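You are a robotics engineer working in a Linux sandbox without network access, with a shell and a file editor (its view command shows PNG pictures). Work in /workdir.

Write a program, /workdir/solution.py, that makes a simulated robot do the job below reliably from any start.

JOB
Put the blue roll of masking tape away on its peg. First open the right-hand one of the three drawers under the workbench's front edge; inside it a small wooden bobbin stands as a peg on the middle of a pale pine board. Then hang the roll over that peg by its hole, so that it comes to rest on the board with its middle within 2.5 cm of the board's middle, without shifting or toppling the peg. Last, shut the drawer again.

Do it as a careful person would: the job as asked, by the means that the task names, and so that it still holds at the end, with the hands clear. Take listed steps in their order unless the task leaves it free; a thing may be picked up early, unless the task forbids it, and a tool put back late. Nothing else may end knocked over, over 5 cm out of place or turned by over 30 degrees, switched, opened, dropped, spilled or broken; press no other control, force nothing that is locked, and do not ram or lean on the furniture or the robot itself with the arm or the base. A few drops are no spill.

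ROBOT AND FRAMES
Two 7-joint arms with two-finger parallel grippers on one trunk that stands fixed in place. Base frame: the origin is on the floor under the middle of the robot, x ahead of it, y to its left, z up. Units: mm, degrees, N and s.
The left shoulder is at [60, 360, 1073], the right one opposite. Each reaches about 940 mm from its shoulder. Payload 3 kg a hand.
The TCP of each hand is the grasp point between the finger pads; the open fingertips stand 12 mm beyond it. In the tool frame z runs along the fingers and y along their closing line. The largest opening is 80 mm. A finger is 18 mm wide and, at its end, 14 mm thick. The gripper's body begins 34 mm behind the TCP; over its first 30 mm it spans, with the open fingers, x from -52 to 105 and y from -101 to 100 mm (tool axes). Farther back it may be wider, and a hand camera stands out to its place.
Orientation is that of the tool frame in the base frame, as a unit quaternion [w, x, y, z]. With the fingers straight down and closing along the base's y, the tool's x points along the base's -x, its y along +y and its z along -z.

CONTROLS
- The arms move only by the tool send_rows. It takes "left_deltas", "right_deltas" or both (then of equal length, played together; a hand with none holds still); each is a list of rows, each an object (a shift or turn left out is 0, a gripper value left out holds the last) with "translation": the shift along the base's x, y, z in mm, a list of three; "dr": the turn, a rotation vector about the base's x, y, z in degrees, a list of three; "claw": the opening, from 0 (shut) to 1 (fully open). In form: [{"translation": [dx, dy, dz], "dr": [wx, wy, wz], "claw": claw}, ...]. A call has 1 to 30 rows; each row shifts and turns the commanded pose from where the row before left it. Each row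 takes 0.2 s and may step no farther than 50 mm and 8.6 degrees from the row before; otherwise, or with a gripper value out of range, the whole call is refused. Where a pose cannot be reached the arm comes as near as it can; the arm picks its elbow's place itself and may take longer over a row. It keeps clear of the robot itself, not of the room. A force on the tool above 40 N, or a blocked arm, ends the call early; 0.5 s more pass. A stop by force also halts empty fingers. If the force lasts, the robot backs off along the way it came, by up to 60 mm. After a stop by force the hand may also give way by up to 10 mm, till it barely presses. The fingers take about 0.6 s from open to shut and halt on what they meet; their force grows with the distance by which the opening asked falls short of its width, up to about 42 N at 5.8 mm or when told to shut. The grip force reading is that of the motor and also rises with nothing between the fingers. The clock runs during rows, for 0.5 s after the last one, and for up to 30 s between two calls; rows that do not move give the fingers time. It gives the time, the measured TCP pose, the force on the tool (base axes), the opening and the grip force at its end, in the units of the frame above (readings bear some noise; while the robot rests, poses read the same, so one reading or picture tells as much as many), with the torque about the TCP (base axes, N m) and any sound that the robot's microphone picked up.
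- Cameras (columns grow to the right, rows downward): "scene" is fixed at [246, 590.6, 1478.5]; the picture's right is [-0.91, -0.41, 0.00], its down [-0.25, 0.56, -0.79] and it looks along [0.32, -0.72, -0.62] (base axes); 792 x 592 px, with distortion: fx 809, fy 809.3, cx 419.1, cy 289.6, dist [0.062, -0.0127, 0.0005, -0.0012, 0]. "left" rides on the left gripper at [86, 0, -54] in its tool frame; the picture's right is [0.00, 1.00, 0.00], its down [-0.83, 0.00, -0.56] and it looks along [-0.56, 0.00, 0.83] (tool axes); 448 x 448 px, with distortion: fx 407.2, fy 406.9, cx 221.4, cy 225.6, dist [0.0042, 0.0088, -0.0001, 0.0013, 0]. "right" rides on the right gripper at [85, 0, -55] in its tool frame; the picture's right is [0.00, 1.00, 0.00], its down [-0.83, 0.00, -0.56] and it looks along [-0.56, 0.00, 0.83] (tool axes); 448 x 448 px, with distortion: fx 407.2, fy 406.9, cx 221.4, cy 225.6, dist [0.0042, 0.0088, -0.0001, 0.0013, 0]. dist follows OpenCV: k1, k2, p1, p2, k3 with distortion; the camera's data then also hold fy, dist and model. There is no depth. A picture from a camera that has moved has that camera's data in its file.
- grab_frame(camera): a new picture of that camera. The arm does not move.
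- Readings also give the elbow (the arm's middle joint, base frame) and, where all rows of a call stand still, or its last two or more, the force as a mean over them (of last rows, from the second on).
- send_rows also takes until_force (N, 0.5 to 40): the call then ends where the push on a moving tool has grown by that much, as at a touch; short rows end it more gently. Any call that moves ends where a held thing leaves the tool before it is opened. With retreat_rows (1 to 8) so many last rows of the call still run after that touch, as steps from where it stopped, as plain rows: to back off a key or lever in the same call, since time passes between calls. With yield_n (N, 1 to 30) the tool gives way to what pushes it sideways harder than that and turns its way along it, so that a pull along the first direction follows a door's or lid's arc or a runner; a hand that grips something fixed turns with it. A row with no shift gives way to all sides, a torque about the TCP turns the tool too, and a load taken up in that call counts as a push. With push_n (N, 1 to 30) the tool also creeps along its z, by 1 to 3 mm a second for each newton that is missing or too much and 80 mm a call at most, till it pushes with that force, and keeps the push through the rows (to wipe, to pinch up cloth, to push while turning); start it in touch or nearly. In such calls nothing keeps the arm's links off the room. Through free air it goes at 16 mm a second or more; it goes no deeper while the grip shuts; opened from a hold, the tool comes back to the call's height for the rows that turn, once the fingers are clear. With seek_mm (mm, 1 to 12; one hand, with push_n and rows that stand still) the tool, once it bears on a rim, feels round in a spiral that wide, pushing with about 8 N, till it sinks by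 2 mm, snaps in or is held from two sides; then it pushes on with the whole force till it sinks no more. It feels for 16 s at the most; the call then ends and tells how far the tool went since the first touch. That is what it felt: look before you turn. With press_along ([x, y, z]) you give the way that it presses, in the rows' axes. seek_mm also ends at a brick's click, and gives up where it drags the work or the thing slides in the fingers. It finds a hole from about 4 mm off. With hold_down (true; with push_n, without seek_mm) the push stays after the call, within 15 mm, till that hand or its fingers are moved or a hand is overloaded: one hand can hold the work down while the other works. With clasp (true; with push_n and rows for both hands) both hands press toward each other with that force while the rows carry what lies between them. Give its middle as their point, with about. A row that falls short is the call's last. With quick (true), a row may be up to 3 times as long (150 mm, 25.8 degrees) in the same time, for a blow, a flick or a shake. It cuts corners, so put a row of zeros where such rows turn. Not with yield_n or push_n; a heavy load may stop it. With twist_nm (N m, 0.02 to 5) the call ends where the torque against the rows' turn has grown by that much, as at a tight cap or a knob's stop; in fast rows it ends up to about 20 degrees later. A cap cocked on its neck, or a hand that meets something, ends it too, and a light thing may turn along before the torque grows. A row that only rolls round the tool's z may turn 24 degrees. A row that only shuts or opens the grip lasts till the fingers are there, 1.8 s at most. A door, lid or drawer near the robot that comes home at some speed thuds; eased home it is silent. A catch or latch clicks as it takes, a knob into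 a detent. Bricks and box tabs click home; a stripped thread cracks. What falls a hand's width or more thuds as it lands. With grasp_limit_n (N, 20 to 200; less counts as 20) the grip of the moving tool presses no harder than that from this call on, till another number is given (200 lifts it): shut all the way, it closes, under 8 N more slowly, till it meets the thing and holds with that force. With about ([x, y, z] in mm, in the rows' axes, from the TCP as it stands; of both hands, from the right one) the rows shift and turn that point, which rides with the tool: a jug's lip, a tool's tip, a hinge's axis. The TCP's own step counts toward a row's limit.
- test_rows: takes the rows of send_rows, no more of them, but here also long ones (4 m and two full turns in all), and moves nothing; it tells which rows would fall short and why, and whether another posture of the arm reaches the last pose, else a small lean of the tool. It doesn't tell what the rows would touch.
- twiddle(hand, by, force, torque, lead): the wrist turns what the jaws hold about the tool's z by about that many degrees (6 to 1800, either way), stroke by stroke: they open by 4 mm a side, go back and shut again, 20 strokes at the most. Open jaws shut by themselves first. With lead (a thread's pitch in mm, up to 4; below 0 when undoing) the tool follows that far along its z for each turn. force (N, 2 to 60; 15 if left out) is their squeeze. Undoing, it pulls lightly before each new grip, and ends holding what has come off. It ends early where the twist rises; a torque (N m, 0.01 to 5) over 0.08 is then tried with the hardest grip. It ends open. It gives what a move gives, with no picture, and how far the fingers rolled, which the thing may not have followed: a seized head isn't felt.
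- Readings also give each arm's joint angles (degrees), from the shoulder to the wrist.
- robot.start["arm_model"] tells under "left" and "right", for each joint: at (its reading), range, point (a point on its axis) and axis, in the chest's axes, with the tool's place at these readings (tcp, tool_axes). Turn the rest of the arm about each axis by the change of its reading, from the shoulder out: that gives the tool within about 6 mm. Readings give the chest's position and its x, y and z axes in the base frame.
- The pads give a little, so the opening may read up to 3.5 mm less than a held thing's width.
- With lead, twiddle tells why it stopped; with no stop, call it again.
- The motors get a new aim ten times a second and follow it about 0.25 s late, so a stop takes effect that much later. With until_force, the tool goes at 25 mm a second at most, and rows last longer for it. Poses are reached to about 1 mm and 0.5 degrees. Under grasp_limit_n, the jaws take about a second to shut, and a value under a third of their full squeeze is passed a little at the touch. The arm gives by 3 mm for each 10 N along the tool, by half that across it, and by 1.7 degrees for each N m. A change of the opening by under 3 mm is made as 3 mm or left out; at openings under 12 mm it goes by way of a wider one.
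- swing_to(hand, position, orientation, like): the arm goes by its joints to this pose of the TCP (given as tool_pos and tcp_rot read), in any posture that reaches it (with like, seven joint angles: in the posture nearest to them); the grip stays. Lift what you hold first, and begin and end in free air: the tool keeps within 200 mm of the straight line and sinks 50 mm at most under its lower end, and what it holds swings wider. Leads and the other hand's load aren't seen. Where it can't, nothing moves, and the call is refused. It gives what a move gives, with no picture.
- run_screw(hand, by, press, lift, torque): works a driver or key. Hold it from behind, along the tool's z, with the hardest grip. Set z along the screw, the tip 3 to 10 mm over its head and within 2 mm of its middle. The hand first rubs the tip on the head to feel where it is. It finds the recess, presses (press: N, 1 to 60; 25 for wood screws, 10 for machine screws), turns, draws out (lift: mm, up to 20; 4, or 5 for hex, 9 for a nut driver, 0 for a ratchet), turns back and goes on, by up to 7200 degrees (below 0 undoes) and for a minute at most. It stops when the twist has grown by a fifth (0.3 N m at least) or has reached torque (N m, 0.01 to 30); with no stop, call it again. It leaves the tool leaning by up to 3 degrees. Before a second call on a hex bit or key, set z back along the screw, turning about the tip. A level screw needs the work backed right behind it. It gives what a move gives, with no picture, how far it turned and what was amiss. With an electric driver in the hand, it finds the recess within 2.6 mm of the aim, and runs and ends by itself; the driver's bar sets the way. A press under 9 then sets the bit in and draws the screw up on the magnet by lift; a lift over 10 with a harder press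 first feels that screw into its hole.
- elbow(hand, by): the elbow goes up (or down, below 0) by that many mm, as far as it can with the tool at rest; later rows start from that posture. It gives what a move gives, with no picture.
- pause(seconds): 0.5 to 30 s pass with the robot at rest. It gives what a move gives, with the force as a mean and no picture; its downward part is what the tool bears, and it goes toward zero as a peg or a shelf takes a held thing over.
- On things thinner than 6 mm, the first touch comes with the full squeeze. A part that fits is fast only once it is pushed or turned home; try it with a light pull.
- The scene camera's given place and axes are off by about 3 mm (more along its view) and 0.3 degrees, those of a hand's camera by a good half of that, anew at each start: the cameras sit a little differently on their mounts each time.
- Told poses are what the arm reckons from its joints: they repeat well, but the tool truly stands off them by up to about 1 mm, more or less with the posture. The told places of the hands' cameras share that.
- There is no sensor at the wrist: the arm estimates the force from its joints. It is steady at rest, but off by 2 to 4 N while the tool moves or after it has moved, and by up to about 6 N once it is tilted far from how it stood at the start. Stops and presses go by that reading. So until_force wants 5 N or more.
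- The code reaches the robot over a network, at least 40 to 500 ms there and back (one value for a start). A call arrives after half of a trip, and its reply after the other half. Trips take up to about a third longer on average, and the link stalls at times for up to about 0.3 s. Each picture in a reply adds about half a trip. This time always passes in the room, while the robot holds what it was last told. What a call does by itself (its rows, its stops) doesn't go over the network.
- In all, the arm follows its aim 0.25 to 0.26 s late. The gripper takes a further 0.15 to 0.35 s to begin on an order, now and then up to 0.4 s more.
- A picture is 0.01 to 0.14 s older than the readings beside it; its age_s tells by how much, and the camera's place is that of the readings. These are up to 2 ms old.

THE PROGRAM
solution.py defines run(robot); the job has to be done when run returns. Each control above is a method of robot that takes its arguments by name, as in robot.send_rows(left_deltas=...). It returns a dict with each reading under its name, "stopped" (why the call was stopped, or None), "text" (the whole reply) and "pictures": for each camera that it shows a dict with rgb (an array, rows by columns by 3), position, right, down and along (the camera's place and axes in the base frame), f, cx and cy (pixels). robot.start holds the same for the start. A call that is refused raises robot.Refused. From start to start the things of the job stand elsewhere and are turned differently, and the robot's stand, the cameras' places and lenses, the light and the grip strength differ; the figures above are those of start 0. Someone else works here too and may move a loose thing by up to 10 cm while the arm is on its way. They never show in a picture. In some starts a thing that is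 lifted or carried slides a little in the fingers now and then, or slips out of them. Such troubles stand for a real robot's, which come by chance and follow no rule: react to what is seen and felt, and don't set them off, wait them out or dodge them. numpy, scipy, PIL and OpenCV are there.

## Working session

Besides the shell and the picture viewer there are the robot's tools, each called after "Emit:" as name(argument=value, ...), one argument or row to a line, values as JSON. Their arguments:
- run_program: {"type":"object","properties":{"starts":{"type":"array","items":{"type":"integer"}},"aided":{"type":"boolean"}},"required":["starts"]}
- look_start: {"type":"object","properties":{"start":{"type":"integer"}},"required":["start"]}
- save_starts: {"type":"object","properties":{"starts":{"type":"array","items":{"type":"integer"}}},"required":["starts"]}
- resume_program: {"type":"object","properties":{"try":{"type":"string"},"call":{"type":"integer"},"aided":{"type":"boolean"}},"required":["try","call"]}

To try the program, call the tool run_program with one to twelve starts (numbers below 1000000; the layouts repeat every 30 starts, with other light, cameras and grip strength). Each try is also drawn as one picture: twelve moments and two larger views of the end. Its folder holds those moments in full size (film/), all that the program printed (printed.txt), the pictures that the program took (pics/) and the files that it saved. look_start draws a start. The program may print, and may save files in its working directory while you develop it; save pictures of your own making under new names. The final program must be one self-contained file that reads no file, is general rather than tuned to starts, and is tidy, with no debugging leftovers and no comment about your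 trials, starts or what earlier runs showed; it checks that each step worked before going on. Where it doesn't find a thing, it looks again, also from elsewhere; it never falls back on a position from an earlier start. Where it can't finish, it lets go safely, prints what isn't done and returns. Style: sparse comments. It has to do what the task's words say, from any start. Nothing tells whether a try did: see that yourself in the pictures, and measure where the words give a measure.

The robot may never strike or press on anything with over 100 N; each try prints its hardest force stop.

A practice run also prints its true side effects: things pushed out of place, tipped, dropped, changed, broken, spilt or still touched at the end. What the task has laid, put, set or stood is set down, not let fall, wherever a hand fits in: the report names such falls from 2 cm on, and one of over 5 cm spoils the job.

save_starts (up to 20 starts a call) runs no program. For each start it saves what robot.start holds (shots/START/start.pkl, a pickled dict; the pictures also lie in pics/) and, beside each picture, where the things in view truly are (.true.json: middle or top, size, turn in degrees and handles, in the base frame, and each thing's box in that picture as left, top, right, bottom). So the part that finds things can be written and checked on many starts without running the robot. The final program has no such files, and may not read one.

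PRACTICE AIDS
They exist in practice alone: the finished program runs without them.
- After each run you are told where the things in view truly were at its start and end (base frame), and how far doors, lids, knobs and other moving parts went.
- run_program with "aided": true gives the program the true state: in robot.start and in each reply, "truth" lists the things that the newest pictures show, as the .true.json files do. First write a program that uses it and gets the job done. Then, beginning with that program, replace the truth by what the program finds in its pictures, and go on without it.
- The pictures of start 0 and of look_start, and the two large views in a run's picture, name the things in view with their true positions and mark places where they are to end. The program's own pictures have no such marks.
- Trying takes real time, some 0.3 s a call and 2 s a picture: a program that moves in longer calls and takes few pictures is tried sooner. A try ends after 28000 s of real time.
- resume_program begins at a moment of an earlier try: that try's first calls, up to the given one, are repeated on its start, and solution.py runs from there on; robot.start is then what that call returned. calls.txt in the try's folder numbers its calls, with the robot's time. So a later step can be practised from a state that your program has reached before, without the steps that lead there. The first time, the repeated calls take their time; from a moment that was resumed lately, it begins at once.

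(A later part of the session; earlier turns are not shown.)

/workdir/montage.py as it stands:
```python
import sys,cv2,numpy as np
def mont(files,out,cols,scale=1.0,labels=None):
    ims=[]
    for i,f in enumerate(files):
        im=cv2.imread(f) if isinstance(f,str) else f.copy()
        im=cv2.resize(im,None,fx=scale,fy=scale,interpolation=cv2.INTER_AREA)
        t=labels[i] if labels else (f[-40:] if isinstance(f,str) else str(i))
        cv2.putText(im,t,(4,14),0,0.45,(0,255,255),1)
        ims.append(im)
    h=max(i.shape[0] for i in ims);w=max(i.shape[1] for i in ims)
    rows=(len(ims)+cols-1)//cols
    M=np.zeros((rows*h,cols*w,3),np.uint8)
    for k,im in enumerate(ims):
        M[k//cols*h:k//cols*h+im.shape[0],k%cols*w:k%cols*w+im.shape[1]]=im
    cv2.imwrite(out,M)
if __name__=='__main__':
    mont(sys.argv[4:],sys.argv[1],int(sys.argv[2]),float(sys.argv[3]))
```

View /workdir/v/a.png

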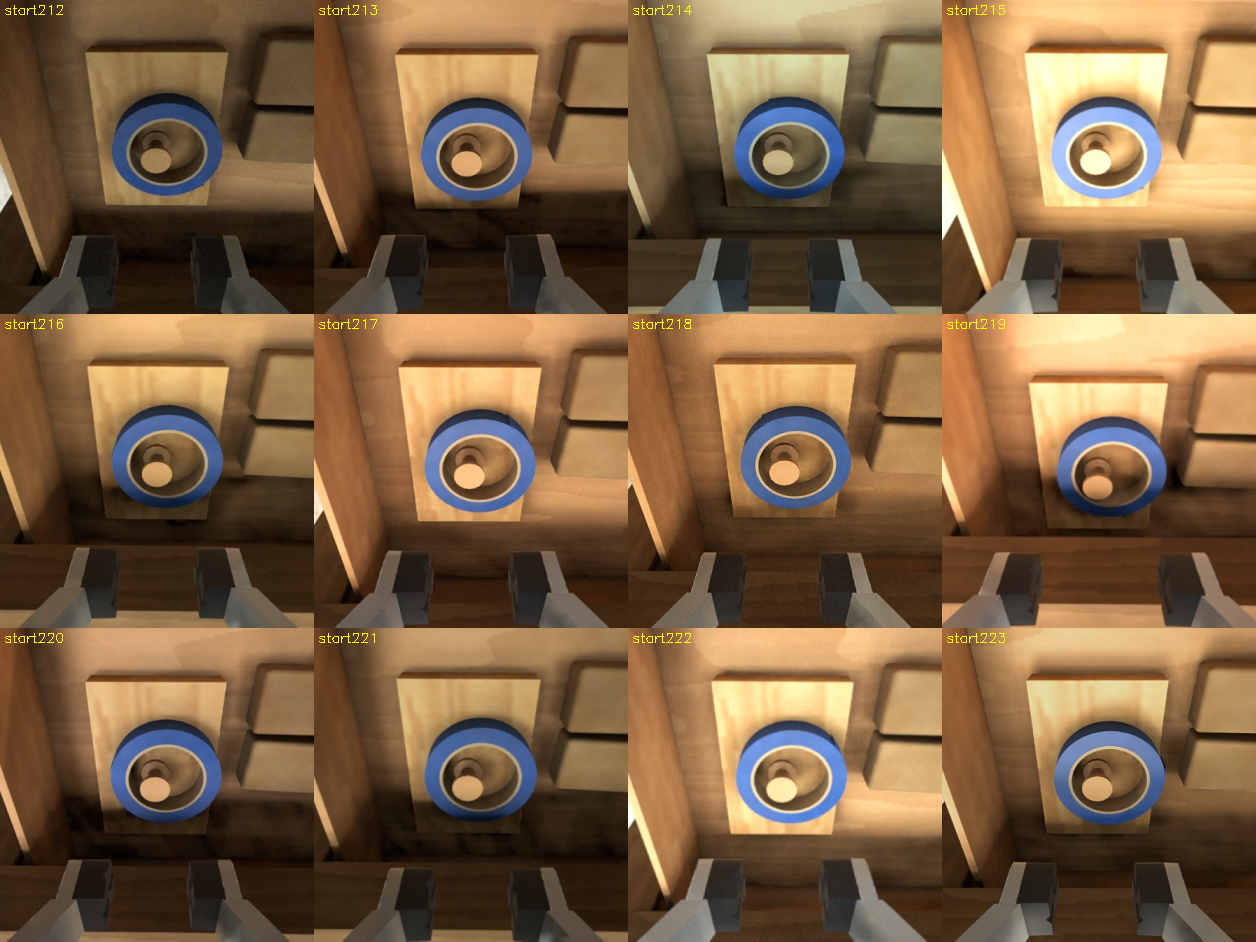

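View /workdir/v/b.png

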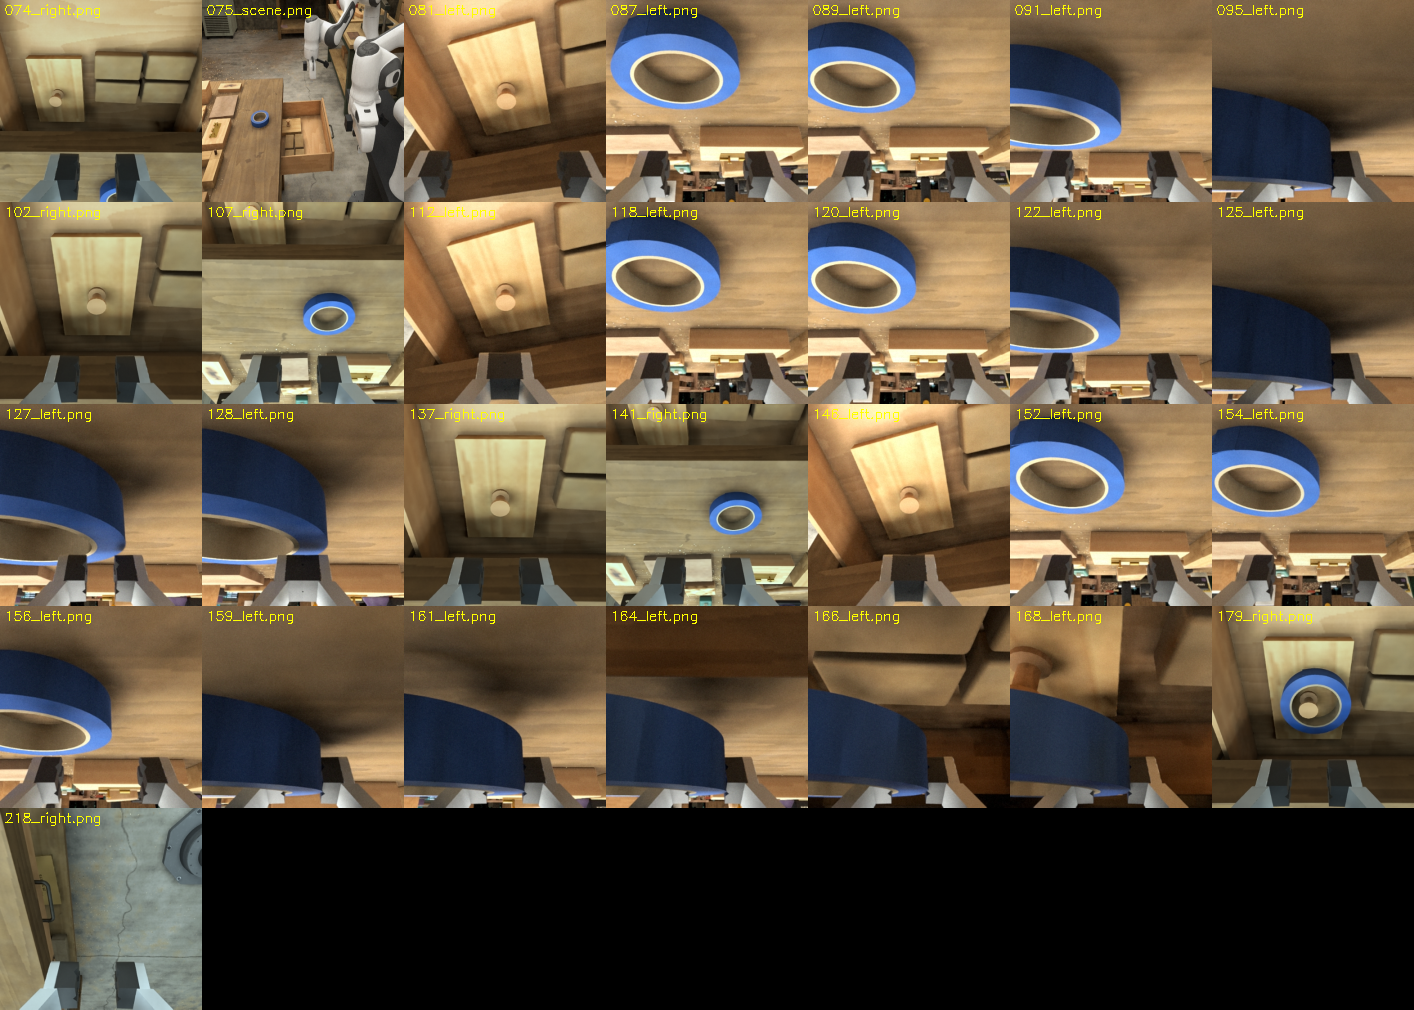

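View /workdir/v/c.png

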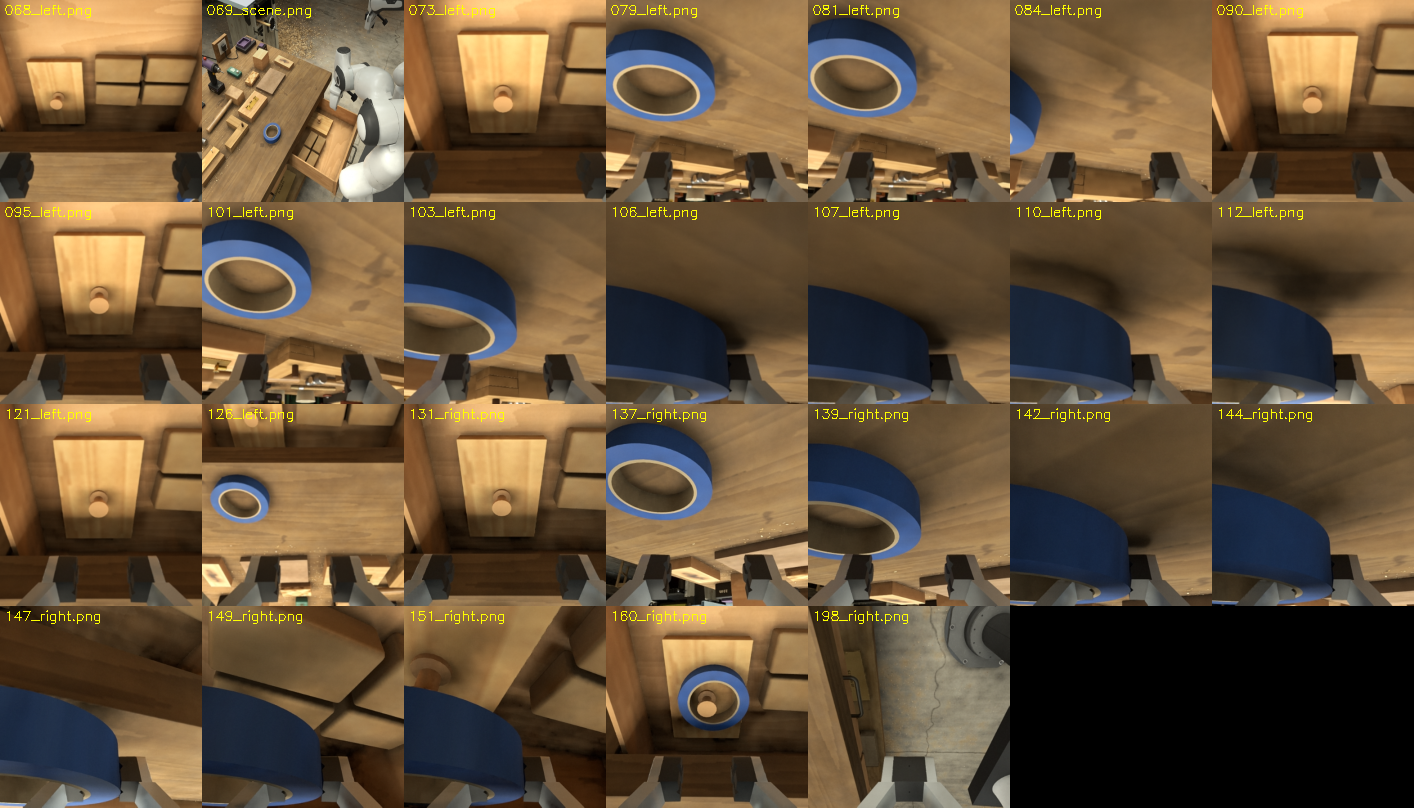

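Emit:
run_program(
  starts=[224,225,226,227,228,229,230,231,232,233,234,235],
)

```text
start 224: the program ran to its end; ended at 275 s after 156 calls; force stops 0; side effects: none; picture: runs/037_start224/film.png
truly, at the start (base frame, mm): right bench drawer middle [852.0, 8.0, 714.0], slid to 0.0 (shut 0.0, open 359.0); masking tape middle [776.0, -195.0, 874.0], turned -33.0 degrees
truly, at the end (base frame, mm): right bench drawer middle [852.0, 8.0, 714.0], slid to -0.0 (shut 0.0, open 359.0); masking tape middle [796.0, -142.0, 715.0], turned -11.0 degrees; pine shelf blank middle [792.0, -150.0, 690.0], turned -5.0 degrees; beech bobbin middle [791.0, -151.0, 721.0], turned -95.0 degrees; cork block middle [730.0, 5.0, 695.0], turned -97.0 degrees
truly, parts that move: right bench drawer slides from 0 (shut) to 359 (open) mm: 0 at the start, 0 to 357.8 on the way, -0 at the end; second screw thread slides from 0 (shut) to 12 (open) mm: 0 at the start, 0 to 0 on the way, 0 at the end; second brass screw turns from 0 (shut) to 2160 (open) degrees: 0 at the start, 0 to 0 on the way, 0 at the end; screw thread slides from 0 (shut) to 12 (open) mm: 0 at the start, 0 to 0 on the way, 0 at the end; brass screw turns from 0 (shut) to 2160 (open) degrees: 0 at the start, 0 to 0 on the way, 0 at the end; walnut peg slides from 0 (shut) to 22 (open) mm: 0 at the start, 0 to 0 on the way, 0 at the end
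Looking for the roll again: the roll is not where it was seen before.
Looking for the roll again: the roll is not where it was seen before.
The roll hangs on its peg and the drawer is shut.

start 225: the program ran to its end; ended at 264 s after 140 calls; force stops 0; side effects: none; picture: runs/037_start225/film.png
truly, at the start (base frame, mm): right bench drawer middle [902.0, -85.0, 709.0], slid to 0.0 (shut 0.0, open 359.0); masking tape middle [744.0, 89.0, 869.0], turned -154.0 degrees
truly, at the end (base frame, mm): right bench drawer middle [902.0, -85.0, 709.0], slid to -0.0 (shut 0.0, open 359.0); masking tape middle [980.0, -185.0, 710.0], turned -154.0 degrees; pine shelf blank middle [979.0, -196.0, 685.0], turned -1.0 degrees; beech bobbin middle [979.0, -196.0, 716.0], turned -91.0 degrees
truly, parts that move: right bench drawer slides from 0 (shut) to 359 (open) mm: 0 at the start, 0 to 358.8 on the way, -0 at the end; second screw thread slides from 0 (shut) to 12 (open) mm: 0 at the start, 0 to 0 on the way, 0 at the end; second brass screw turns from 0 (shut) to 2160 (open) degrees: 0 at the start, 0 to 0 on the way, 0 at the end; screw thread slides from 0 (shut) to 12 (open) mm: 0 at the start, 0 to 0 on the way, 0 at the end; walnut peg slides from 0 (shut) to 22 (open) mm: 0 at the start, 0 to 0 on the way, 0 at the end; middle bench drawer slides from 0 (shut) to 359 (open) mm: 0 at the start, 0 to 0 on the way, 0 at the end; second wire nail slides from 0 (shut) to 22 (open) mm: 0 at the start, 0 to 0 on the way, 0 at the end
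Looking for the roll again: the roll is not where it was seen before.
The roll hangs on its peg and the drawer is shut.

start 226: the program ran to its end; ended at 229 s after 137 calls; force stops 0; side effects: none; picture: runs/037_start226/film.png
truly, at the start (base frame, mm): right bench drawer middle [900.0, 139.0, 722.0], slid to 0.0 (shut 0.0, open 359.0); masking tape middle [889.0, 5.0, 882.0], turned 73.0 degrees; walnut peg middle [974.0, 464.0, 920.0], slid to 0.0 (shut 0.0, open 22.0)
truly, at the end (base frame, mm): right bench drawer middle [900.0, 139.0, 722.0], slid to -0.0 (shut 0.0, open 359.0); masking tape middle [1006.0, 52.0, 723.0], turned 53.0 degrees; pine shelf blank middle [1010.0, 41.0, 698.0], turned 7.0 degrees; beech bobbin middle [1010.0, 41.0, 728.0], turned -83.0 degrees
truly, parts that move: right bench drawer slides from 0 (shut) to 359 (open) mm: 0 at the start, 0 to 358.8 on the way, -0 at the end; walnut peg slides from 0 (shut) to 22 (open) mm: 0 at the start, 0 to 0 on the way, 0 at the end; second screw thread slides from 0 (shut) to 12 (open) mm: 0 at the start, 0 to 0 on the way, 0 at the end; screw thread slides from 0 (shut) to 12 (open) mm: 0 at the start, 0 to 0 on the way, 0 at the end
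Looking for the roll again: the roll is not where it was seen before.
The roll hangs on its peg and the drawer is shut.

start 227: the program ran to its end; ended at 217 s after 122 calls; force stops 1, the hardest at 40 N; side effects: none; picture: runs/037_start227/film.png
truly, at the start (base frame, mm): right bench drawer middle [775.0, 32.0, 710.0], slid to 0.0 (shut 0.0, open 359.0); masking tape middle [745.0, 179.0, 870.0], turned -70.0 degrees; walnut peg middle [873.0, 351.0, 909.0], slid to 0.0 (shut 0.0, open 22.0)
truly, at the end (base frame, mm): right bench drawer middle [775.0, 32.0, 710.0], slid to -0.0 (shut 0.0, open 359.0); masking tape middle [794.0, -68.0, 711.0], turned -56.0 degrees; pine shelf blank middle [795.0, -77.0, 686.0], turned 2.0 degrees; beech bobbin middle [795.0, -77.0, 717.0], turned -88.0 degrees
truly, parts that move: right bench drawer slides from 0 (shut) to 359 (open) mm: 0 at the start, 0 to 358.8 on the way, -0 at the end; walnut peg slides from 0 (shut) to 22 (open) mm: 0 at the start, 0 to 0 on the way, 0 at the end; second screw thread slides from 0 (shut) to 12 (open) mm: 0 at the start, 0 to 0 on the way, 0 at the end; second brass screw turns from 0 (shut) to 2160 (open) degrees: 0 at the start, 0 to 0 on the way, 0 at the end; screw thread slides from 0 (shut) to 12 (open) mm: 0 at the start, 0 to 0 on the way, 0 at the end; brass screw turns from 0 (shut) to 2160 (open) degrees: 0 at the start, 0 to 0 on the way, 0 at the end; middle bench drawer slides from 0 (shut) to 359 (open) mm: 0 at the start, 0 to 0 on the way, 0 at the end
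The roll hangs on its peg and the drawer is shut.

start 228: the program ran to its end; ended at 264 s after 143 calls; force stops 0; side effects: none; picture: runs/037_start228/film.png
truly, at the start (base frame, mm): right bench drawer middle [846.0, 110.0, 717.0], slid to 0.0 (shut 0.0, open 359.0); masking tape middle [727.0, 88.0, 877.0], turned -178.0 degrees
truly, at the end (base frame, mm): right bench drawer middle [846.0, 110.0, 717.0], slid to -0.0 (shut 0.0, open 359.0); masking tape middle [908.0, 15.0, 718.0], turned 177.0 degrees; pine shelf blank middle [909.0, 4.0, 693.0], turned 5.0 degrees; beech bobbin middle [909.0, 4.0, 723.0], turned -85.0 degrees
truly, parts that move: right bench drawer slides from 0 (shut) to 359 (open) mm: 0 at the start, 0 to 357.5 on the way, -0 at the end; second screw thread slides from 0 (shut) to 12 (open) mm: 0 at the start, 0 to 0 on the way, 0 at the end; second brass screw turns from 0 (shut) to 2160 (open) degrees: 0 at the start, 0 to 0 on the way, 0 at the end; screw thread slides from 0 (shut) to 12 (open) mm: 0 at the start, 0 to 0 on the way, 0 at the end; brass screw turns from 0 (shut) to 2160 (open) degrees: 0 at the start, 0 to 0 on the way, 0 at the end
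Looking for the roll again: the roll is not where it was seen before.
The roll hangs on its peg and the drawer is shut.

start 229: the program ran to its end; ended at 218 s after 123 calls; force stops 1, the hardest at 40 N; side effects: none; picture: runs/037_start229/film.png
truly, at the start (base frame, mm): right bench drawer middle [812.0, 42.0, 714.0], slid to 0.0 (shut 0.0, open 359.0); masking tape middle [798.0, -113.0, 874.0], turned -33.0 degrees; second brass screw middle [971.0, 165.0, 917.0], turned to 0.0 degrees (shut 0.0, open 2160.0); oak frame rail middle [932.0, 409.0, 881.0], turned -92.0 degrees; brass hinge leaf middle [975.0, 197.0, 905.0], turned -92.0 degrees; hinge board middle [971.0, 197.0, 881.0], turned -92.0 degrees
truly, at the end (base frame, mm): right bench drawer middle [812.0, 42.0, 714.0], slid to -0.0 (shut 0.0, open 359.0); masking tape middle [798.0, -56.0, 715.0], turned -29.0 degrees; pine shelf blank middle [796.0, -68.0, 690.0], turned -2.0 degrees; beech bobbin middle [796.0, -68.0, 720.0], turned -92.0 degrees
truly, parts that move: right bench drawer slides from 0 (shut) to 359 (open) mm: 0 at the start, 0 to 358.8 on the way, -0 at the end; second brass screw turns from 0 (shut) to 2160 (open) degrees: 0 at the start, 0 to 0 on the way, 0 at the end; second screw thread slides from 0 (shut) to 12 (open) mm: 0 at the start, 0 to 0 on the way, 0 at the end; screw thread slides from 0 (shut) to 12 (open) mm: 0 at the start, 0 to 0 on the way, 0 at the end; walnut peg slides from 0 (shut) to 22 (open) mm: 0 at the start, 0 to 0 on the way, 0 at the end
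The roll hangs on its peg and the drawer is shut.

start 230: the program ran to its end; ended at 255 s after 122 calls; force stops 0; side effects: none; picture: runs/037_start230/film.png
truly, at the start (base frame, mm): right bench drawer middle [788.0, 48.0, 716.0], slid to 0.0 (shut 0.0, open 359.0); masking tape middle [642.0, 284.0, 876.0], turned 21.0 degrees; pencilled beech rail middle [984.0, -225.0, 876.0], turned 0.0 degrees; cherry panel middle [966.0, -25.0, 872.0], turned -85.0 degrees; walnut peg middle [885.0, 367.0, 914.0], slid to 0.0 (shut 0.0, open 22.0); brass screw middle [935.0, 246.0, 919.0], turned to 0.0 degrees (shut 0.0, open 2160.0); screw thread middle [935.0, 246.0, 911.0], slid to 0.0 (shut 0.0, open 12.0)
truly, at the end (base frame, mm): right bench drawer middle [788.0, 48.0, 716.0], slid to -0.0 (shut 0.0, open 359.0); masking tape middle [871.0, -49.0, 717.0], turned 10.0 degrees; pine shelf blank middle [870.0, -59.0, 692.0], turned 2.0 degrees; beech bobbin middle [870.0, -59.0, 722.0], turned -88.0 degrees
truly, parts that move: right bench drawer slides from 0 (shut) to 359 (open) mm: 0 at the start, 0 to 355.6 on the way, -0 at the end; walnut peg slides from 0 (shut) to 22 (open) mm: 0 at the start, 0 to 0 on the way, 0 at the end; brass screw turns from 0 (shut) to 2160 (open) degrees: 0 at the start, 0 to 0 on the way, 0 at the end; screw thread slides from 0 (shut) to 12 (open) mm: 0 at the start, 0 to 0 on the way, 0 at the end; second screw thread slides from 0 (shut) to 12 (open) mm: 0 at the start, 0 to 0 on the way, 0 at the end; second brass screw turns from 0 (shut) to 2160 (open) degrees: 0 at the start, 0 to 0 on the way, 0 at the end; middle bench drawer slides from 0 (shut) to 359 (open) mm: 0 at the start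, 0 to 0 on the way, 0 at the end
The roll hangs on its peg and the drawer is shut.

start 231: the program ran to its end; ended at 206 s after 123 calls; force stops 0; side effects: none; picture: runs/037_start231/film.png
truly, at the start (base frame, mm): right bench drawer middle [817.0, -33.0, 707.0], slid to 0.0 (shut 0.0, open 359.0); masking tape middle [685.0, 22.0, 867.0], turned 37.0 degrees; walnut peg middle [956.0, 271.0, 905.0], slid to 0.0 (shut 0.0, open 22.0); brass screw middle [989.0, 144.0, 910.0], turned to 0.0 degrees (shut 0.0, open 2160.0); screw thread middle [989.0, 144.0, 902.0], slid to 0.0 (shut 0.0, open 12.0); oak frame rail middle [961.0, 325.0, 874.0], turned -95.0 degrees; second brass screw middle [983.0, 80.0, 910.0], turned to 0.0 degrees (shut 0.0, open 2160.0); second screw thread middle [983.0, 80.0, 902.0], slid to 0.0 (shut 0.0, open 12.0); brass hinge leaf middle [990.0, 112.0, 898.0], turned -95.0 degrees; hinge board middle [986.0, 112.0, 874.0], turned -95.0 degrees; oak stile middle [1006.0, 266.0, 874.0], turned -95.0 degrees; pencilled beech rail middle [975.0, -329.0, 867.0], turned -7.0 degrees; cherry panel middle [984.0, -129.0, 863.0], turned -92.0 degrees
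truly, at the end (base frame, mm): right bench drawer middle [817.0, -33.0, 707.0], slid to -0.0 (shut 0.0, open 359.0); masking tape middle [925.0, -149.0, 708.0], turned 29.0 degrees; pine shelf blank middle [940.0, -155.0, 683.0], turned -5.0 degrees; beech bobbin middle [940.0, -155.0, 713.0], turned -95.0 degrees
truly, parts that move: right bench drawer slides from 0 (shut) to 359 (open) mm: 0 at the start, 0 to 358.8 on the way, -0 at the end; walnut peg slides from 0 (shut) to 22 (open) mm: 0 at the start, 0 to 0 on the way, 0 at the end; brass screw turns from 0 (shut) to 2160 (open) degrees: 0 at the start, 0 to 0 on the way, 0 at the end; screw thread slides from 0 (shut) to 12 (open) mm: 0 at the start, 0 to 0 on the way, 0 at the end; second brass screw turns from 0 (shut) to 2160 (open) degrees: 0 at the start, 0 to 0 on the way, 0 at the end; second screw thread slides from 0 (shut) to 12 (open) mm: 0 at the start, 0 to 0 on the way, 0 at the end
The roll hangs on its peg and the drawer is shut.

start 232: the program ran to its end; ended at 226 s after 123 calls; force stops 0; side effects: none; picture: runs/037_start232/film.png
truly, at the start (base frame, mm): right bench drawer middle [791.0, 6.0, 715.0], slid to 0.0 (shut 0.0, open 359.0); masking tape middle [724.0, 47.0, 875.0], turned -144.0 degrees; walnut peg middle [903.0, 320.0, 913.0], slid to 0.0 (shut 0.0, open 22.0); pencilled beech rail middle [975.0, -275.0, 875.0], turned -2.0 degrees
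truly, at the end (base frame, mm): right bench drawer middle [791.0, 6.0, 715.0], slid to -0.0 (shut 0.0, open 359.0); masking tape middle [785.0, -94.0, 716.0], turned -145.0 degrees; pine shelf blank middle [785.0, -104.0, 691.0], turned 0.0 degrees; beech bobbin middle [785.0, -104.0, 721.0], turned -90.0 degrees
truly, parts that move: right bench drawer slides from 0 (shut) to 359 (open) mm: 0 at the start, 0 to 358.8 on the way, -0 at the end; walnut peg slides from 0 (shut) to 22 (open) mm: 0 at the start, 0 to 0 on the way, 0 at the end; second screw thread slides from 0 (shut) to 12 (open) mm: 0 at the start, 0 to 0 on the way, 0 at the end; second brass screw turns from 0 (shut) to 2160 (open) degrees: 0 at the start, 0 to 0 on the way, 0 at the end; screw thread slides from 0 (shut) to 12 (open) mm: 0 at the start, 0 to 0 on the way, 0 at the end; brass screw turns from 0 (shut) to 2160 (open) degrees: 0 at the start, 0 to 0 on the way, 0 at the end
The roll hangs on its peg and the drawer is shut.

start 233: the program ran to its end; ended at 250 s after 142 calls; force stops 0; side effects: none; picture: runs/037_start233/film.png
truly, at the start (base frame, mm): right bench drawer middle [933.0, 43.0, 721.0], slid to 0.0 (shut 0.0, open 359.0); masking tape middle [852.0, 84.0, 881.0], turned -178.0 degrees
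truly, at the end (base frame, mm): right bench drawer middle [933.0, 43.0, 721.0], slid to -0.0 (shut 0.0, open 359.0); masking tape middle [1057.0, -54.0, 722.0], turned -171.0 degrees; pine shelf blank middle [1059.0, -65.0, 697.0], turned 1.0 degrees; beech bobbin middle [1059.0, -65.0, 727.0], turned -89.0 degrees
truly, parts that move: right bench drawer slides from 0 (shut) to 359 (open) mm: 0 at the start, 0 to 358.5 on the way, -0 at the end; second screw thread slides from 0 (shut) to 12 (open) mm: 0 at the start, 0 to 0 on the way, 0 at the end; screw thread slides from 0 (shut) to 12 (open) mm: 0 at the start, 0 to 0 on the way, 0 at the end; second brass screw turns from 0 (shut) to 2160 (open) degrees: 0 at the start, 0 to 0 on the way, 0 at the end; brass screw turns from 0 (shut) to 2160 (open) degrees: 0 at the start, 0 to 0 on the way, 0 at the end; walnut peg slides from 0 (shut) to 22 (open) mm: 0 at the start, 0 to 0 on the way, 0 at the end
Looking for the roll again: the roll is not where it was seen before.
The roll hangs on its peg and the drawer is shut.

start 234: the program ran to its end; ended at 219 s after 124 calls; force stops 0; side effects: none; picture: runs/037_start234/film.png
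truly, at the start (base frame, mm): right bench drawer middle [868.0, -43.0, 704.0], slid to 0.0 (shut 0.0, open 359.0); masking tape middle [819.0, 89.0, 864.0], turned -134.0 degrees
truly, at the end (base frame, mm): right bench drawer middle [868.0, -43.0, 704.0], slid to -0.0 (shut 0.0, open 359.0); masking tape middle [943.0, -148.0, 705.0], turned -135.0 degrees; pine shelf blank middle [942.0, -159.0, 680.0], turned -4.0 degrees; beech bobbin middle [942.0, -159.0, 710.0], turned -94.0 degrees
truly, parts that move: right bench drawer slides from 0 (shut) to 359 (open) mm: 0 at the start, 0 to 358.8 on the way, -0 at the end; second screw thread slides from 0 (shut) to 12 (open) mm: 0 at the start, 0 to 0 on the way, 0 at the end; screw thread slides from 0 (shut) to 12 (open) mm: 0 at the start, 0 to 0 on the way, 0 at the end; walnut peg slides from 0 (shut) to 22 (open) mm: 0 at the start, 0 to 0 on the way, 0 at the end; second brass screw turns from 0 (shut) to 2160 (open) degrees: 0 at the start, 0 to 0 on the way, 0 at the end; second wire nail slides from 0 (shut) to 22 (open) mm: 0 at the start, 0 to 0 on the way, 0 at the end; brass screw turns from 0 (shut) to 2160 (open) degrees: 0 at the start, 0 to 0 on the way, 0 at the end; middle bench drawer slides from 0 (shut) to 359 (open) mm: 0 at the start, 0 to 0 on the way, 0 at the end
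The roll hangs on its peg and the drawer is shut.

start 235: the program ran to its end; ended at 218 s after 121 calls; force stops 0; side effects: none; picture: runs/037_start235/film.png
truly, at the start (base frame, mm): right bench drawer middle [861.0, -92.0, 707.0], slid to 0.0 (shut 0.0, open 359.0); masking tape middle [725.0, 64.0, 867.0], turned -56.0 degrees
truly, at the end (base frame, mm): right bench drawer middle [861.0, -92.0, 707.0], slid to -0.0 (shut 0.0, open 359.0); masking tape middle [878.0, -193.0, 708.0], turned -51.0 degrees; pine shelf blank middle [875.0, -204.0, 683.0], turned -5.0 degrees; beech bobbin middle [875.0, -204.0, 714.0], turned -95.0 degrees
truly, parts that move: right bench drawer slides from 0 (shut) to 359 (open) mm: 0 at the start, 0 to 358.8 on the way, -0 at the end; second screw thread slides from 0 (shut) to 12 (open) mm: 0 at the start, 0 to 0 on the way, 0 at the end; second brass screw turns from 0 (shut) to 2160 (open) degrees: 0 at the start, 0 to 0 on the way, 0 at the end; screw thread slides from 0 (shut) to 12 (open) mm: 0 at the start, 0 to 0 on the way, 0 at the end; brass screw turns from 0 (shut) to 2160 (open) degrees: 0 at the start, 0 to 0 on the way, 0 at the end; walnut peg slides from 0 (shut) to 22 (open) mm: 0 at the start, 0 to 0 on the way, 0 at the end
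The roll hangs on its peg and the drawer is shut.
```

Emit:
run_program(
  starts=[236,237,238,239,240,241],
)

```text
start 236: the program ran to its end; ended at 217 s after 121 calls; force stops 0; side effects: none; picture: runs/038_start236/film.png
truly, at the start (base frame, mm): right bench drawer middle [821.0, -144.0, 707.0], slid to 0.0 (shut 0.0, open 359.0); masking tape middle [686.0, -200.0, 867.0], turned -123.0 degrees; pencilled beech rail middle [767.0, -476.0, 867.0], turned -45.0 degrees; cherry panel middle [895.0, -322.0, 863.0], turned -130.0 degrees; beech drilling block middle [953.0, -511.0, 899.0], turned -129.0 degrees
truly, at the end (base frame, mm): right bench drawer middle [821.0, -144.0, 707.0], slid to -0.0 (shut 0.0, open 359.0); masking tape middle [843.0, -300.0, 708.0], turned -114.0 degrees; pine shelf blank middle [841.0, -312.0, 683.0], turned -43.0 degrees; beech bobbin middle [841.0, -312.0, 713.0], turned -133.0 degrees
truly, parts that move: right bench drawer slides from 0 (shut) to 359 (open) mm: 0 at the start, 0 to 358.8 on the way, -0 at the end; second brass screw turns from 0 (shut) to 2160 (open) degrees: 0 at the start, 0 to 0 on the way, 0 at the end; brass screw turns from 0 (shut) to 2160 (open) degrees: 0 at the start, 0 to 0 on the way, 0 at the end; screw thread slides from 0 (shut) to 12 (open) mm: 0 at the start, 0 to 0 on the way, 0 at the end; second screw thread slides from 0 (shut) to 12 (open) mm: 0 at the start, 0 to 0 on the way, 0 at the end
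The roll hangs on its peg and the drawer is shut.

start 237: the program ran to its end; ended at 252 s after 123 calls; force stops 0; side effects: none; picture: runs/038_start237/film.png
truly, at the start (base frame, mm): right bench drawer middle [777.0, 62.0, 722.0], slid to 0.0 (shut 0.0, open 359.0); masking tape middle [725.0, 53.0, 882.0], turned -121.0 degrees
truly, at the end (base frame, mm): right bench drawer middle [777.0, 62.0, 722.0], slid to -0.0 (shut 0.0, open 359.0); masking tape middle [887.0, -41.0, 723.0], turned -84.0 degrees; pine shelf blank middle [890.0, -53.0, 698.0], turned -2.0 degrees; beech bobbin middle [890.0, -53.0, 728.0], turned -92.0 degrees
truly, parts that move: right bench drawer slides from 0 (shut) to 359 (open) mm: 0 at the start, 0 to 358.6 on the way, -0 at the end; second screw thread slides from 0 (shut) to 12 (open) mm: 0 at the start, 0 to 0 on the way, 0 at the end; second brass screw turns from 0 (shut) to 2160 (open) degrees: 0 at the start, 0 to 0 on the way, 0 at the end; screw thread slides from 0 (shut) to 12 (open) mm: 0 at the start, 0 to 0 on the way, 0 at the end; brass screw turns from 0 (shut) to 2160 (open) degrees: 0 at the start, 0 to 0 on the way, 0 at the end
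The roll hangs on its peg and the drawer is shut.

start 238: the program ran to its end; ended at 271 s after 140 calls; force stops 0; side effects: none; picture: runs/038_start238/film.png
truly, at the start (base frame, mm): right bench drawer middle [862.0, 45.0, 709.0], slid to 0.0 (shut 0.0, open 359.0); masking tape middle [780.0, 67.0, 869.0], turned -169.0 degrees
truly, at the end (base frame, mm): right bench drawer middle [862.0, 45.0, 709.0], slid to -0.0 (shut 0.0, open 359.0); masking tape middle [864.0, -55.0, 710.0], turned 177.0 degrees; pine shelf blank middle [863.0, -65.0, 685.0], turned 0.0 degrees; beech bobbin middle [863.0, -65.0, 715.0], turned -90.0 degrees
truly, parts that move: right bench drawer slides from 0 (shut) to 359 (open) mm: 0 at the start, 0 to 356.6 on the way, -0 at the end; second screw thread slides from 0 (shut) to 12 (open) mm: 0 at the start, 0 to 0 on the way, 0 at the end; second brass screw turns from 0 (shut) to 2160 (open) degrees: 0 at the start, 0 to 0 on the way, 0 at the end; screw thread slides from 0 (shut) to 12 (open) mm: 0 at the start, 0 to 0 on the way, 0 at the end; brass screw turns from 0 (shut) to 2160 (open) degrees: 0 at the start, 0 to 0 on the way, 0 at the end; walnut peg slides from 0 (shut) to 22 (open) mm: 0 at the start, 0 to 0 on the way, 0 at the end
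Looking for the roll again: the roll is not where it was seen before.
The roll hangs on its peg and the drawer is shut.

start 239: the program ran to its end; ended at 247 s after 124 calls; force stops 0; side effects: none; picture: runs/038_start239/film.png
truly, at the start (base frame, mm): right bench drawer middle [905.0, 45.0, 721.0], slid to 0.0 (shut 0.0, open 359.0); masking tape middle [789.0, -108.0, 881.0], turned -160.0 degrees; walnut peg middle [979.0, 370.0, 919.0], slid to 0.0 (shut 0.0, open 22.0)
truly, at the end (base frame, mm): right bench drawer middle [905.0, 45.0, 721.0], slid to -0.0 (shut 0.0, open 359.0); masking tape middle [1001.0, -44.0, 722.0], turned -160.0 degrees; pine shelf blank middle [1001.0, -55.0, 697.0], turned 7.0 degrees; beech bobbin middle [1001.0, -55.0, 728.0], turned -83.0 degrees
truly, parts that move: right bench drawer slides from 0 (shut) to 359 (open) mm: 0 at the start, 0 to 358.8 on the way, -0 at the end; walnut peg slides from 0 (shut) to 22 (open) mm: 0 at the start, 0 to 0 on the way, 0 at the end; second screw thread slides from 0 (shut) to 12 (open) mm: 0 at the start, 0 to 0 on the way, 0 at the end; second brass screw turns from 0 (shut) to 2160 (open) degrees: 0 at the start, 0 to 0 on the way, 0 at the end; screw thread slides from 0 (shut) to 12 (open) mm: 0 at the start, 0 to 0 on the way, 0 at the end; brass screw turns from 0 (shut) to 2160 (open) degrees: 0 at the start, 0 to 0 on the way, 0 at the end
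The roll hangs on its peg and the drawer is shut.

start 240: the program ran to its end; ended at 249 s after 120 calls; force stops 0; side effects: none; picture: runs/038_start240/film.png
truly, at the start (base frame, mm): right bench drawer middle [787.0, 123.0, 705.0], slid to 0.0 (shut 0.0, open 359.0); masking tape middle [758.0, 250.0, 865.0], turned -172.0 degrees; walnut peg middle [878.0, 444.0, 904.0], slid to 0.0 (shut 0.0, open 22.0); oak frame rail middle [875.0, 498.0, 873.0], turned -87.0 degrees; brass screw middle [931.0, 323.0, 908.0], turned to 0.0 degrees (shut 0.0, open 2160.0); screw thread middle [931.0, 323.0, 901.0], slid to 0.0 (shut 0.0, open 12.0)
truly, at the end (base frame, mm): right bench drawer middle [787.0, 123.0, 705.0], slid to -0.0 (shut 0.0, open 359.0); masking tape middle [853.0, 28.0, 706.0], turned 159.0 degrees; pine shelf blank middle [854.0, 16.0, 681.0], turned 3.0 degrees; beech bobbin middle [854.0, 16.0, 712.0], turned -87.0 degrees
truly, parts that move: right bench drawer slides from 0 (shut) to 359 (open) mm: 0 at the start, 0 to 358.8 on the way, -0 at the end; walnut peg slides from 0 (shut) to 22 (open) mm: 0 at the start, 0 to 0 on the way, 0 at the end; brass screw turns from 0 (shut) to 2160 (open) degrees: 0 at the start, 0 to 0 on the way, 0 at the end; screw thread slides from 0 (shut) to 12 (open) mm: 0 at the start, 0 to 0 on the way, 0 at the end; second screw thread slides from 0 (shut) to 12 (open) mm: 0 at the start, 0 to 0 on the way, 0 at the end; second brass screw turns from 0 (shut) to 2160 (open) degrees: 0 at the start, 0 to 0 on the way, 0 at the end; middle bench drawer slides from 0 (shut) to 359 (open) mm: 0 at the start, 0 to 0 on the way, 0 at the end
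The roll hangs on its peg and the drawer is shut.

start 241: the program ran to its end; ended at 220 s after 129 calls; force stops 0; side effects: none; picture: runs/038_start241/film.png
truly, at the start (base frame, mm): right bench drawer middle [780.0, 41.0, 706.0], slid to 0.0 (shut 0.0, open 359.0); masking tape middle [735.0, -73.0, 866.0], turned -99.0 degrees; walnut peg middle [883.0, 358.0, 904.0], slid to 0.0 (shut 0.0, open 22.0); brass screw middle [931.0, 236.0, 909.0], turned to 0.0 degrees (shut 0.0, open 2160.0); second brass screw middle [932.0, 172.0, 909.0], turned to 0.0 degrees (shut 0.0, open 2160.0); screw thread middle [931.0, 236.0, 901.0], slid to 0.0 (shut 0.0, open 12.0); second screw thread middle [932.0, 172.0, 901.0], slid to 0.0 (shut 0.0, open 12.0); brass hinge leaf middle [935.0, 204.0, 897.0], turned -89.0 degrees; hinge board middle [932.0, 204.0, 873.0], turned -89.0 degrees; oak frame rail middle [882.0, 413.0, 873.0], turned -89.0 degrees; oak stile middle [933.0, 359.0, 873.0], turned -89.0 degrees
truly, at the end (base frame, mm): right bench drawer middle [780.0, 41.0, 706.0], slid to -0.0 (shut 0.0, open 359.0); masking tape middle [820.0, -56.0, 707.0], turned -101.0 degrees; pine shelf blank middle [819.0, -68.0, 682.0], turned 1.0 degrees; beech bobbin middle [819.0, -68.0, 712.0], turned -89.0 degrees
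truly, parts that move: right bench drawer slides from 0 (shut) to 359 (open) mm: 0 at the start, 0 to 358.8 on the way, -0 at the end; walnut peg slides from 0 (shut) to 22 (open) mm: 0 at the start, 0 to 0 on the way, 0 at the end; brass screw turns from 0 (shut) to 2160 (open) degrees: 0 at the start, 0 to 0 on the way, 0 at the end; second brass screw turns from 0 (shut) to 2160 (open) degrees: 0 at the start, 0 to 0 on the way, 0 at the end; screw thread slides from 0 (shut) to 12 (open) mm: 0 at the start, 0 to 0 on the way, 0 at the end; second screw thread slides from 0 (shut) to 12 (open) mm: 0 at the start, 0 to 0 on the way, 0 at the end
The roll hangs on its peg and the drawer is shut.
```

```bash
cd /workdir && cmp solution.py final_v4.py && tail -n 9 runs/037_start227/calls.txt runs/037_start229/calls.txt; python3 - <<'E'
import glob,cv2,numpy as np
from montage import mont
ims=[];lab=[]
for r in sorted(glob.glob('runs/03[78]*')):
    for p in sorted(glob.glob(r+'/pics/*.png'))[::-1]:
        im=cv2.imread(p)
        if (im[...,0].astype(int)-im[...,2]>50).sum()>2000: break
    ims.append(im);lab.append(r.split('_')[-1])
mont(ims,'v/a.png',6,0.5,lab)
E
cat > solution.py <<'E'
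def run(robot):
    print(robot.start.get("stopped"))
E
```

```text
==> runs/037_start227/calls.txt <==
114 198.5 s send_rows
115 199.3 s send_rows
116 204.4 s send_rows
117 207.8 s send_rows
118 210.1 s send_rows
119 212.7 s send_rows
120 215.8 s swing_to
121 216.7 s send_rows
122 216.8 s grab_frame

==> runs/037_start229/calls.txt <==
115 198.9 s send_rows
116 199.9 s send_rows
117 206.2 s send_rows
118 209.8 s send_rows
119 212.0 s send_rows
120 214.5 s send_rows
121 217.4 s swing_to
122 218.2 s send_rows
123 218.3 s grab_frame
```

View /workdir/v/a.png

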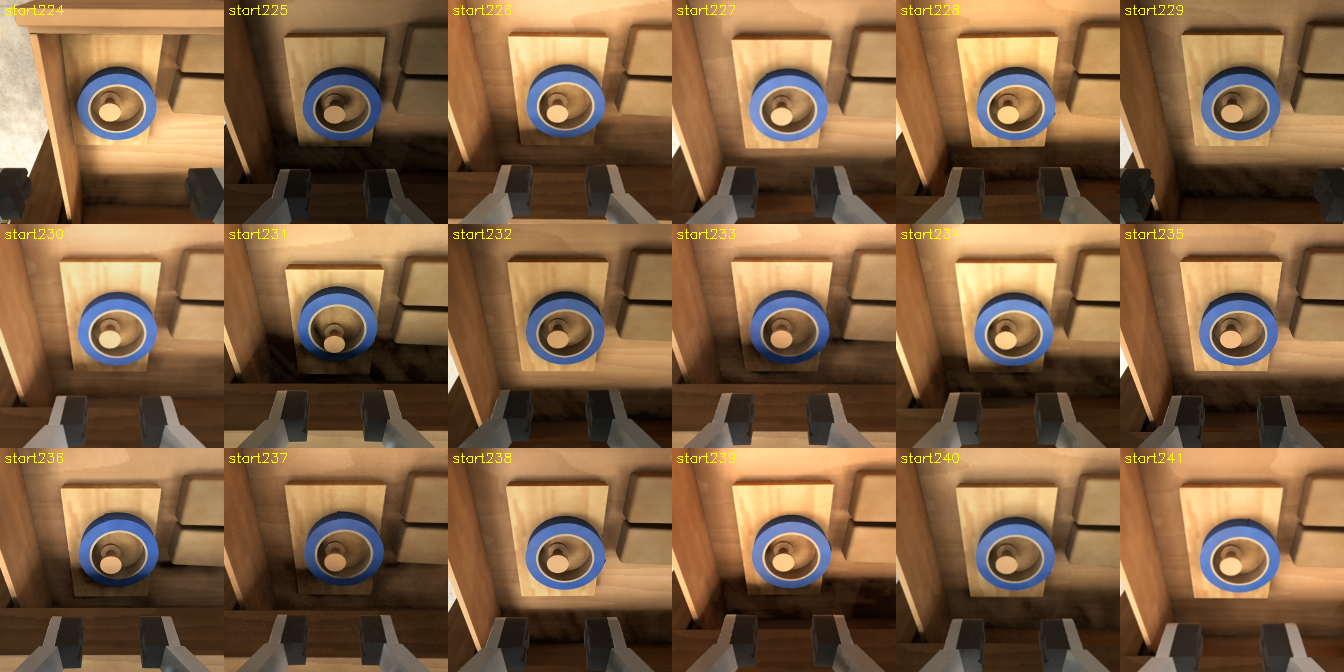

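Emit:
resume_program(
  try="037_start227",
  call=116,
)

```text
start 227: the program ran to its end; ended at 205 s after 0 calls; force stops 1, the hardest at 40 N; side effects: bench drawer3 is still touched; picture: runs/039_start227/film.png
truly, at the start (base frame, mm): right bench drawer middle [775.0, 32.0, 710.0], slid to 0.0 (shut 0.0, open 359.0); masking tape middle [745.0, 179.0, 870.0], turned -70.0 degrees; walnut peg middle [873.0, 351.0, 909.0], slid to 0.0 (shut 0.0, open 22.0)
truly, at the end (base frame, mm): right bench drawer middle [775.0, 32.0, 710.0], slid to -0.0 (shut 0.0, open 359.0); masking tape middle [794.0, -68.0, 711.0], turned -56.0 degrees; cherry panel middle [953.0, -41.0, 867.0], turned -85.0 degrees; hinge board middle [924.0, 198.0, 878.0], turned -88.0 degrees; second screw thread middle [925.0, 166.0, 906.0], slid to 0.0 (shut 0.0, open 12.0); second brass screw middle [925.0, 166.0, 913.0], turned to 0.0 degrees (shut 0.0, open 2160.0)
truly, parts that move: right bench drawer slides from 0 (shut) to 359 (open) mm: 0 at the start, 0 to 358.8 on the way, -0 at the end; walnut peg slides from 0 (shut) to 22 (open) mm: 0 at the start, 0 to 0 on the way, 0 at the end; second screw thread slides from 0 (shut) to 12 (open) mm: 0 at the start, 0 to 0 on the way, 0 at the end; second brass screw turns from 0 (shut) to 2160 (open) degrees: 0 at the start, 0 to 0 on the way, 0 at the end; screw thread slides from 0 (shut) to 12 (open) mm: 0 at the start, 0 to 0 on the way, 0 at the end; brass screw turns from 0 (shut) to 2160 (open) degrees: 0 at the start, 0 to 0 on the way, 0 at the end; middle bench drawer slides from 0 (shut) to 359 (open) mm: 0 at the start, 0 to 0 on the way, 0 at the end
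stopped in row 23 (right hand): the force on the tool passed its limit at 40 N (the readings are from after the stop); the commanded pose is now the measured one
```

Emit:
resume_program(
  try="037_start229",
  call=117,
)

```text
start 229: the program ran to its end; ended at 206 s after 0 calls; force stops 1, the hardest at 40 N; side effects: bench drawer3 is still touched; picture: runs/040_start229/film.png
truly, at the start (base frame, mm): right bench drawer middle [812.0, 42.0, 714.0], slid to 0.0 (shut 0.0, open 359.0); masking tape middle [798.0, -113.0, 874.0], turned -33.0 degrees; second brass screw middle [971.0, 165.0, 917.0], turned to 0.0 degrees (shut 0.0, open 2160.0); oak frame rail middle [932.0, 409.0, 881.0], turned -92.0 degrees; brass hinge leaf middle [975.0, 197.0, 905.0], turned -92.0 degrees; hinge board middle [971.0, 197.0, 881.0], turned -92.0 degrees
truly, at the end (base frame, mm): right bench drawer middle [812.0, 42.0, 714.0], slid to -0.0 (shut 0.0, open 359.0); cherry panel middle [985.0, -43.0, 870.0], turned -89.0 degrees; hinge board middle [971.0, 197.0, 881.0], turned -92.0 degrees; second brass screw middle [971.0, 165.0, 917.0], turned to 0.0 degrees (shut 0.0, open 2160.0)
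truly, parts that move: right bench drawer slides from 0 (shut) to 359 (open) mm: 0 at the start, 0 to 358.8 on the way, -0 at the end; second brass screw turns from 0 (shut) to 2160 (open) degrees: 0 at the start, 0 to 0 on the way, 0 at the end
stopped in row 28 (right hand): the force on the tool changed by as much as was asked; the commanded pose now lies on the row's line, as far along as the tool got
```

```bash
cd /workdir && cp final_v4.py solution.py && cmp solution.py runs/038_start241/solution.py && cmp solution.py runs/036_start212/solution.py && echo "identical to the tested file" && wc -l solution.py && grep -n "#" solution.py
```

```text
identical to the tested file
1167 solution.py
18:# Sizes of the furniture and the things, in the bench and drawer frames.
29:# In the tool frame: the middle of the square finger pads, and half their side.
32:# In the base frame: the robot's stand, the left hand when parked, and the heights between which the top is looked for.
42:# Geometry
118:# Pictures
192:# Edge models: each row holds a point, the step to the next, and an offset sideways to the line of sight.
420:# Arms
422:# The gripper's body, the box at its back, the camera and the wrist as spheres in the tool frame.
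596:# The job
621:    # Planning and getting about
710:    # Finding things
783:    # The drawer: by its handle while that is far enough from the robot, else by its front wall
839:        # The felt height of the bar corrects the bench frame along the cameras' line of sight.
848:        # Backing off frees the fingertips of the side load that they have picked up on the bar.
930:    # The roll: held by its wall on the side that faces the drawer's middle
1083:                legs = 2 if x < 0 and z > TOP_Z else 1  # No halt high over the drawer.
```

```bash
cd /workdir && awk '{printf "%s:%.1f:%s ", $1, $2-p, substr($4,1,2); p=$2} END{print ""}' runs/037_start229/calls.txt; cat > solution.py <<'E'
def run(robot):
    s = robot.start
    print(s.get("stopped"), s["left_tool_pos"], s["right_tool_pos"], s["right_contact_force"])
E
```

```text
1:2.5:se 2:1.9:se 3:0.1:gr 4:0.2:gr 5:3.8:sw 6:2.2:sw 7:1.6:se 8:0.1:gr 9:1.9:se 10:3.1:sw 11:3.2:sw 12:1.0:se 13:1.4:se 14:6.6:se 15:5.0:se 16:0.8:se 17:1.8:se 18:1.2:se 19:1.0:se 20:1.2:se 21:1.2:se 22:1.0:se 23:1.0:se 24:1.2:se 25:1.2:se 26:2.0:se 27:2.0:se 28:1.8:se 29:0.8:se 30:2.0:se 31:1.8:se 32:2.4:se 33:2.6:sw 34:1.4:se 35:2.0:se 36:2.4:se 37:1.2:se 38:1.0:se 39:1.0:se 40:1.2:se 41:1.2:se 42:1.8:se 43:2.0:se 44:1.9:se 45:3.0:se 46:0.8:se 47:2.0:se 48:2.2:se 49:1.6:sw 50:0.8:se 51:0.1:gr 52:2.3:sw 53:2.7:sw 54:0.8:se 55:0.1:gr 56:0.6:gr 57:3.7:sw 58:2.8:sw 59:1.4:se 60:0.1:gr 61:1.9:se 62:3.4:sw 63:1.2:se 64:1.4:se 65:0.1:gr 66:1.0:se 67:0.0:gr 68:1.4:se 69:0.1:gr 70:2.6:se 71:1.6:se 72:0.1:gr 73:1.0:se 74:0.1:gr 75:2.7:se 76:0.1:gr 77:3.3:se 78:0.1:gr 79:1.7:se 80:0.1:gr 81:3.3:se 82:2.5:se 83:1.2:se 84:2.0:se 85:2.7:se 86:2.8:sw 87:2.9:sw 88:1.4:se 89:0.1:gr 90:2.0:se 91:3.3:sw 92:2.4:sw 93:1.5:se 94:2.0:se 95:2.2:se 96:1.2:se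 97:1.0:se 98:1.2:se 99:1.4:se 100:1.1:se 101:2.0:se 102:2.0:se 103:2.0:se 104:0.8:se 105:2.1:se 106:2.1:se 107:3.0:sw 108:1.6:se 109:1.5:se 110:6.6:se 111:2.4:se 112:1.0:se 113:2.2:se 114:2.0:se 115:1.8:se 116:1.0:se 117:6.3:se 118:3.6:se 119:2.2:se 120:2.5:se 121:2.9:sw 122:0.8:se 123:0.1:gr 
```

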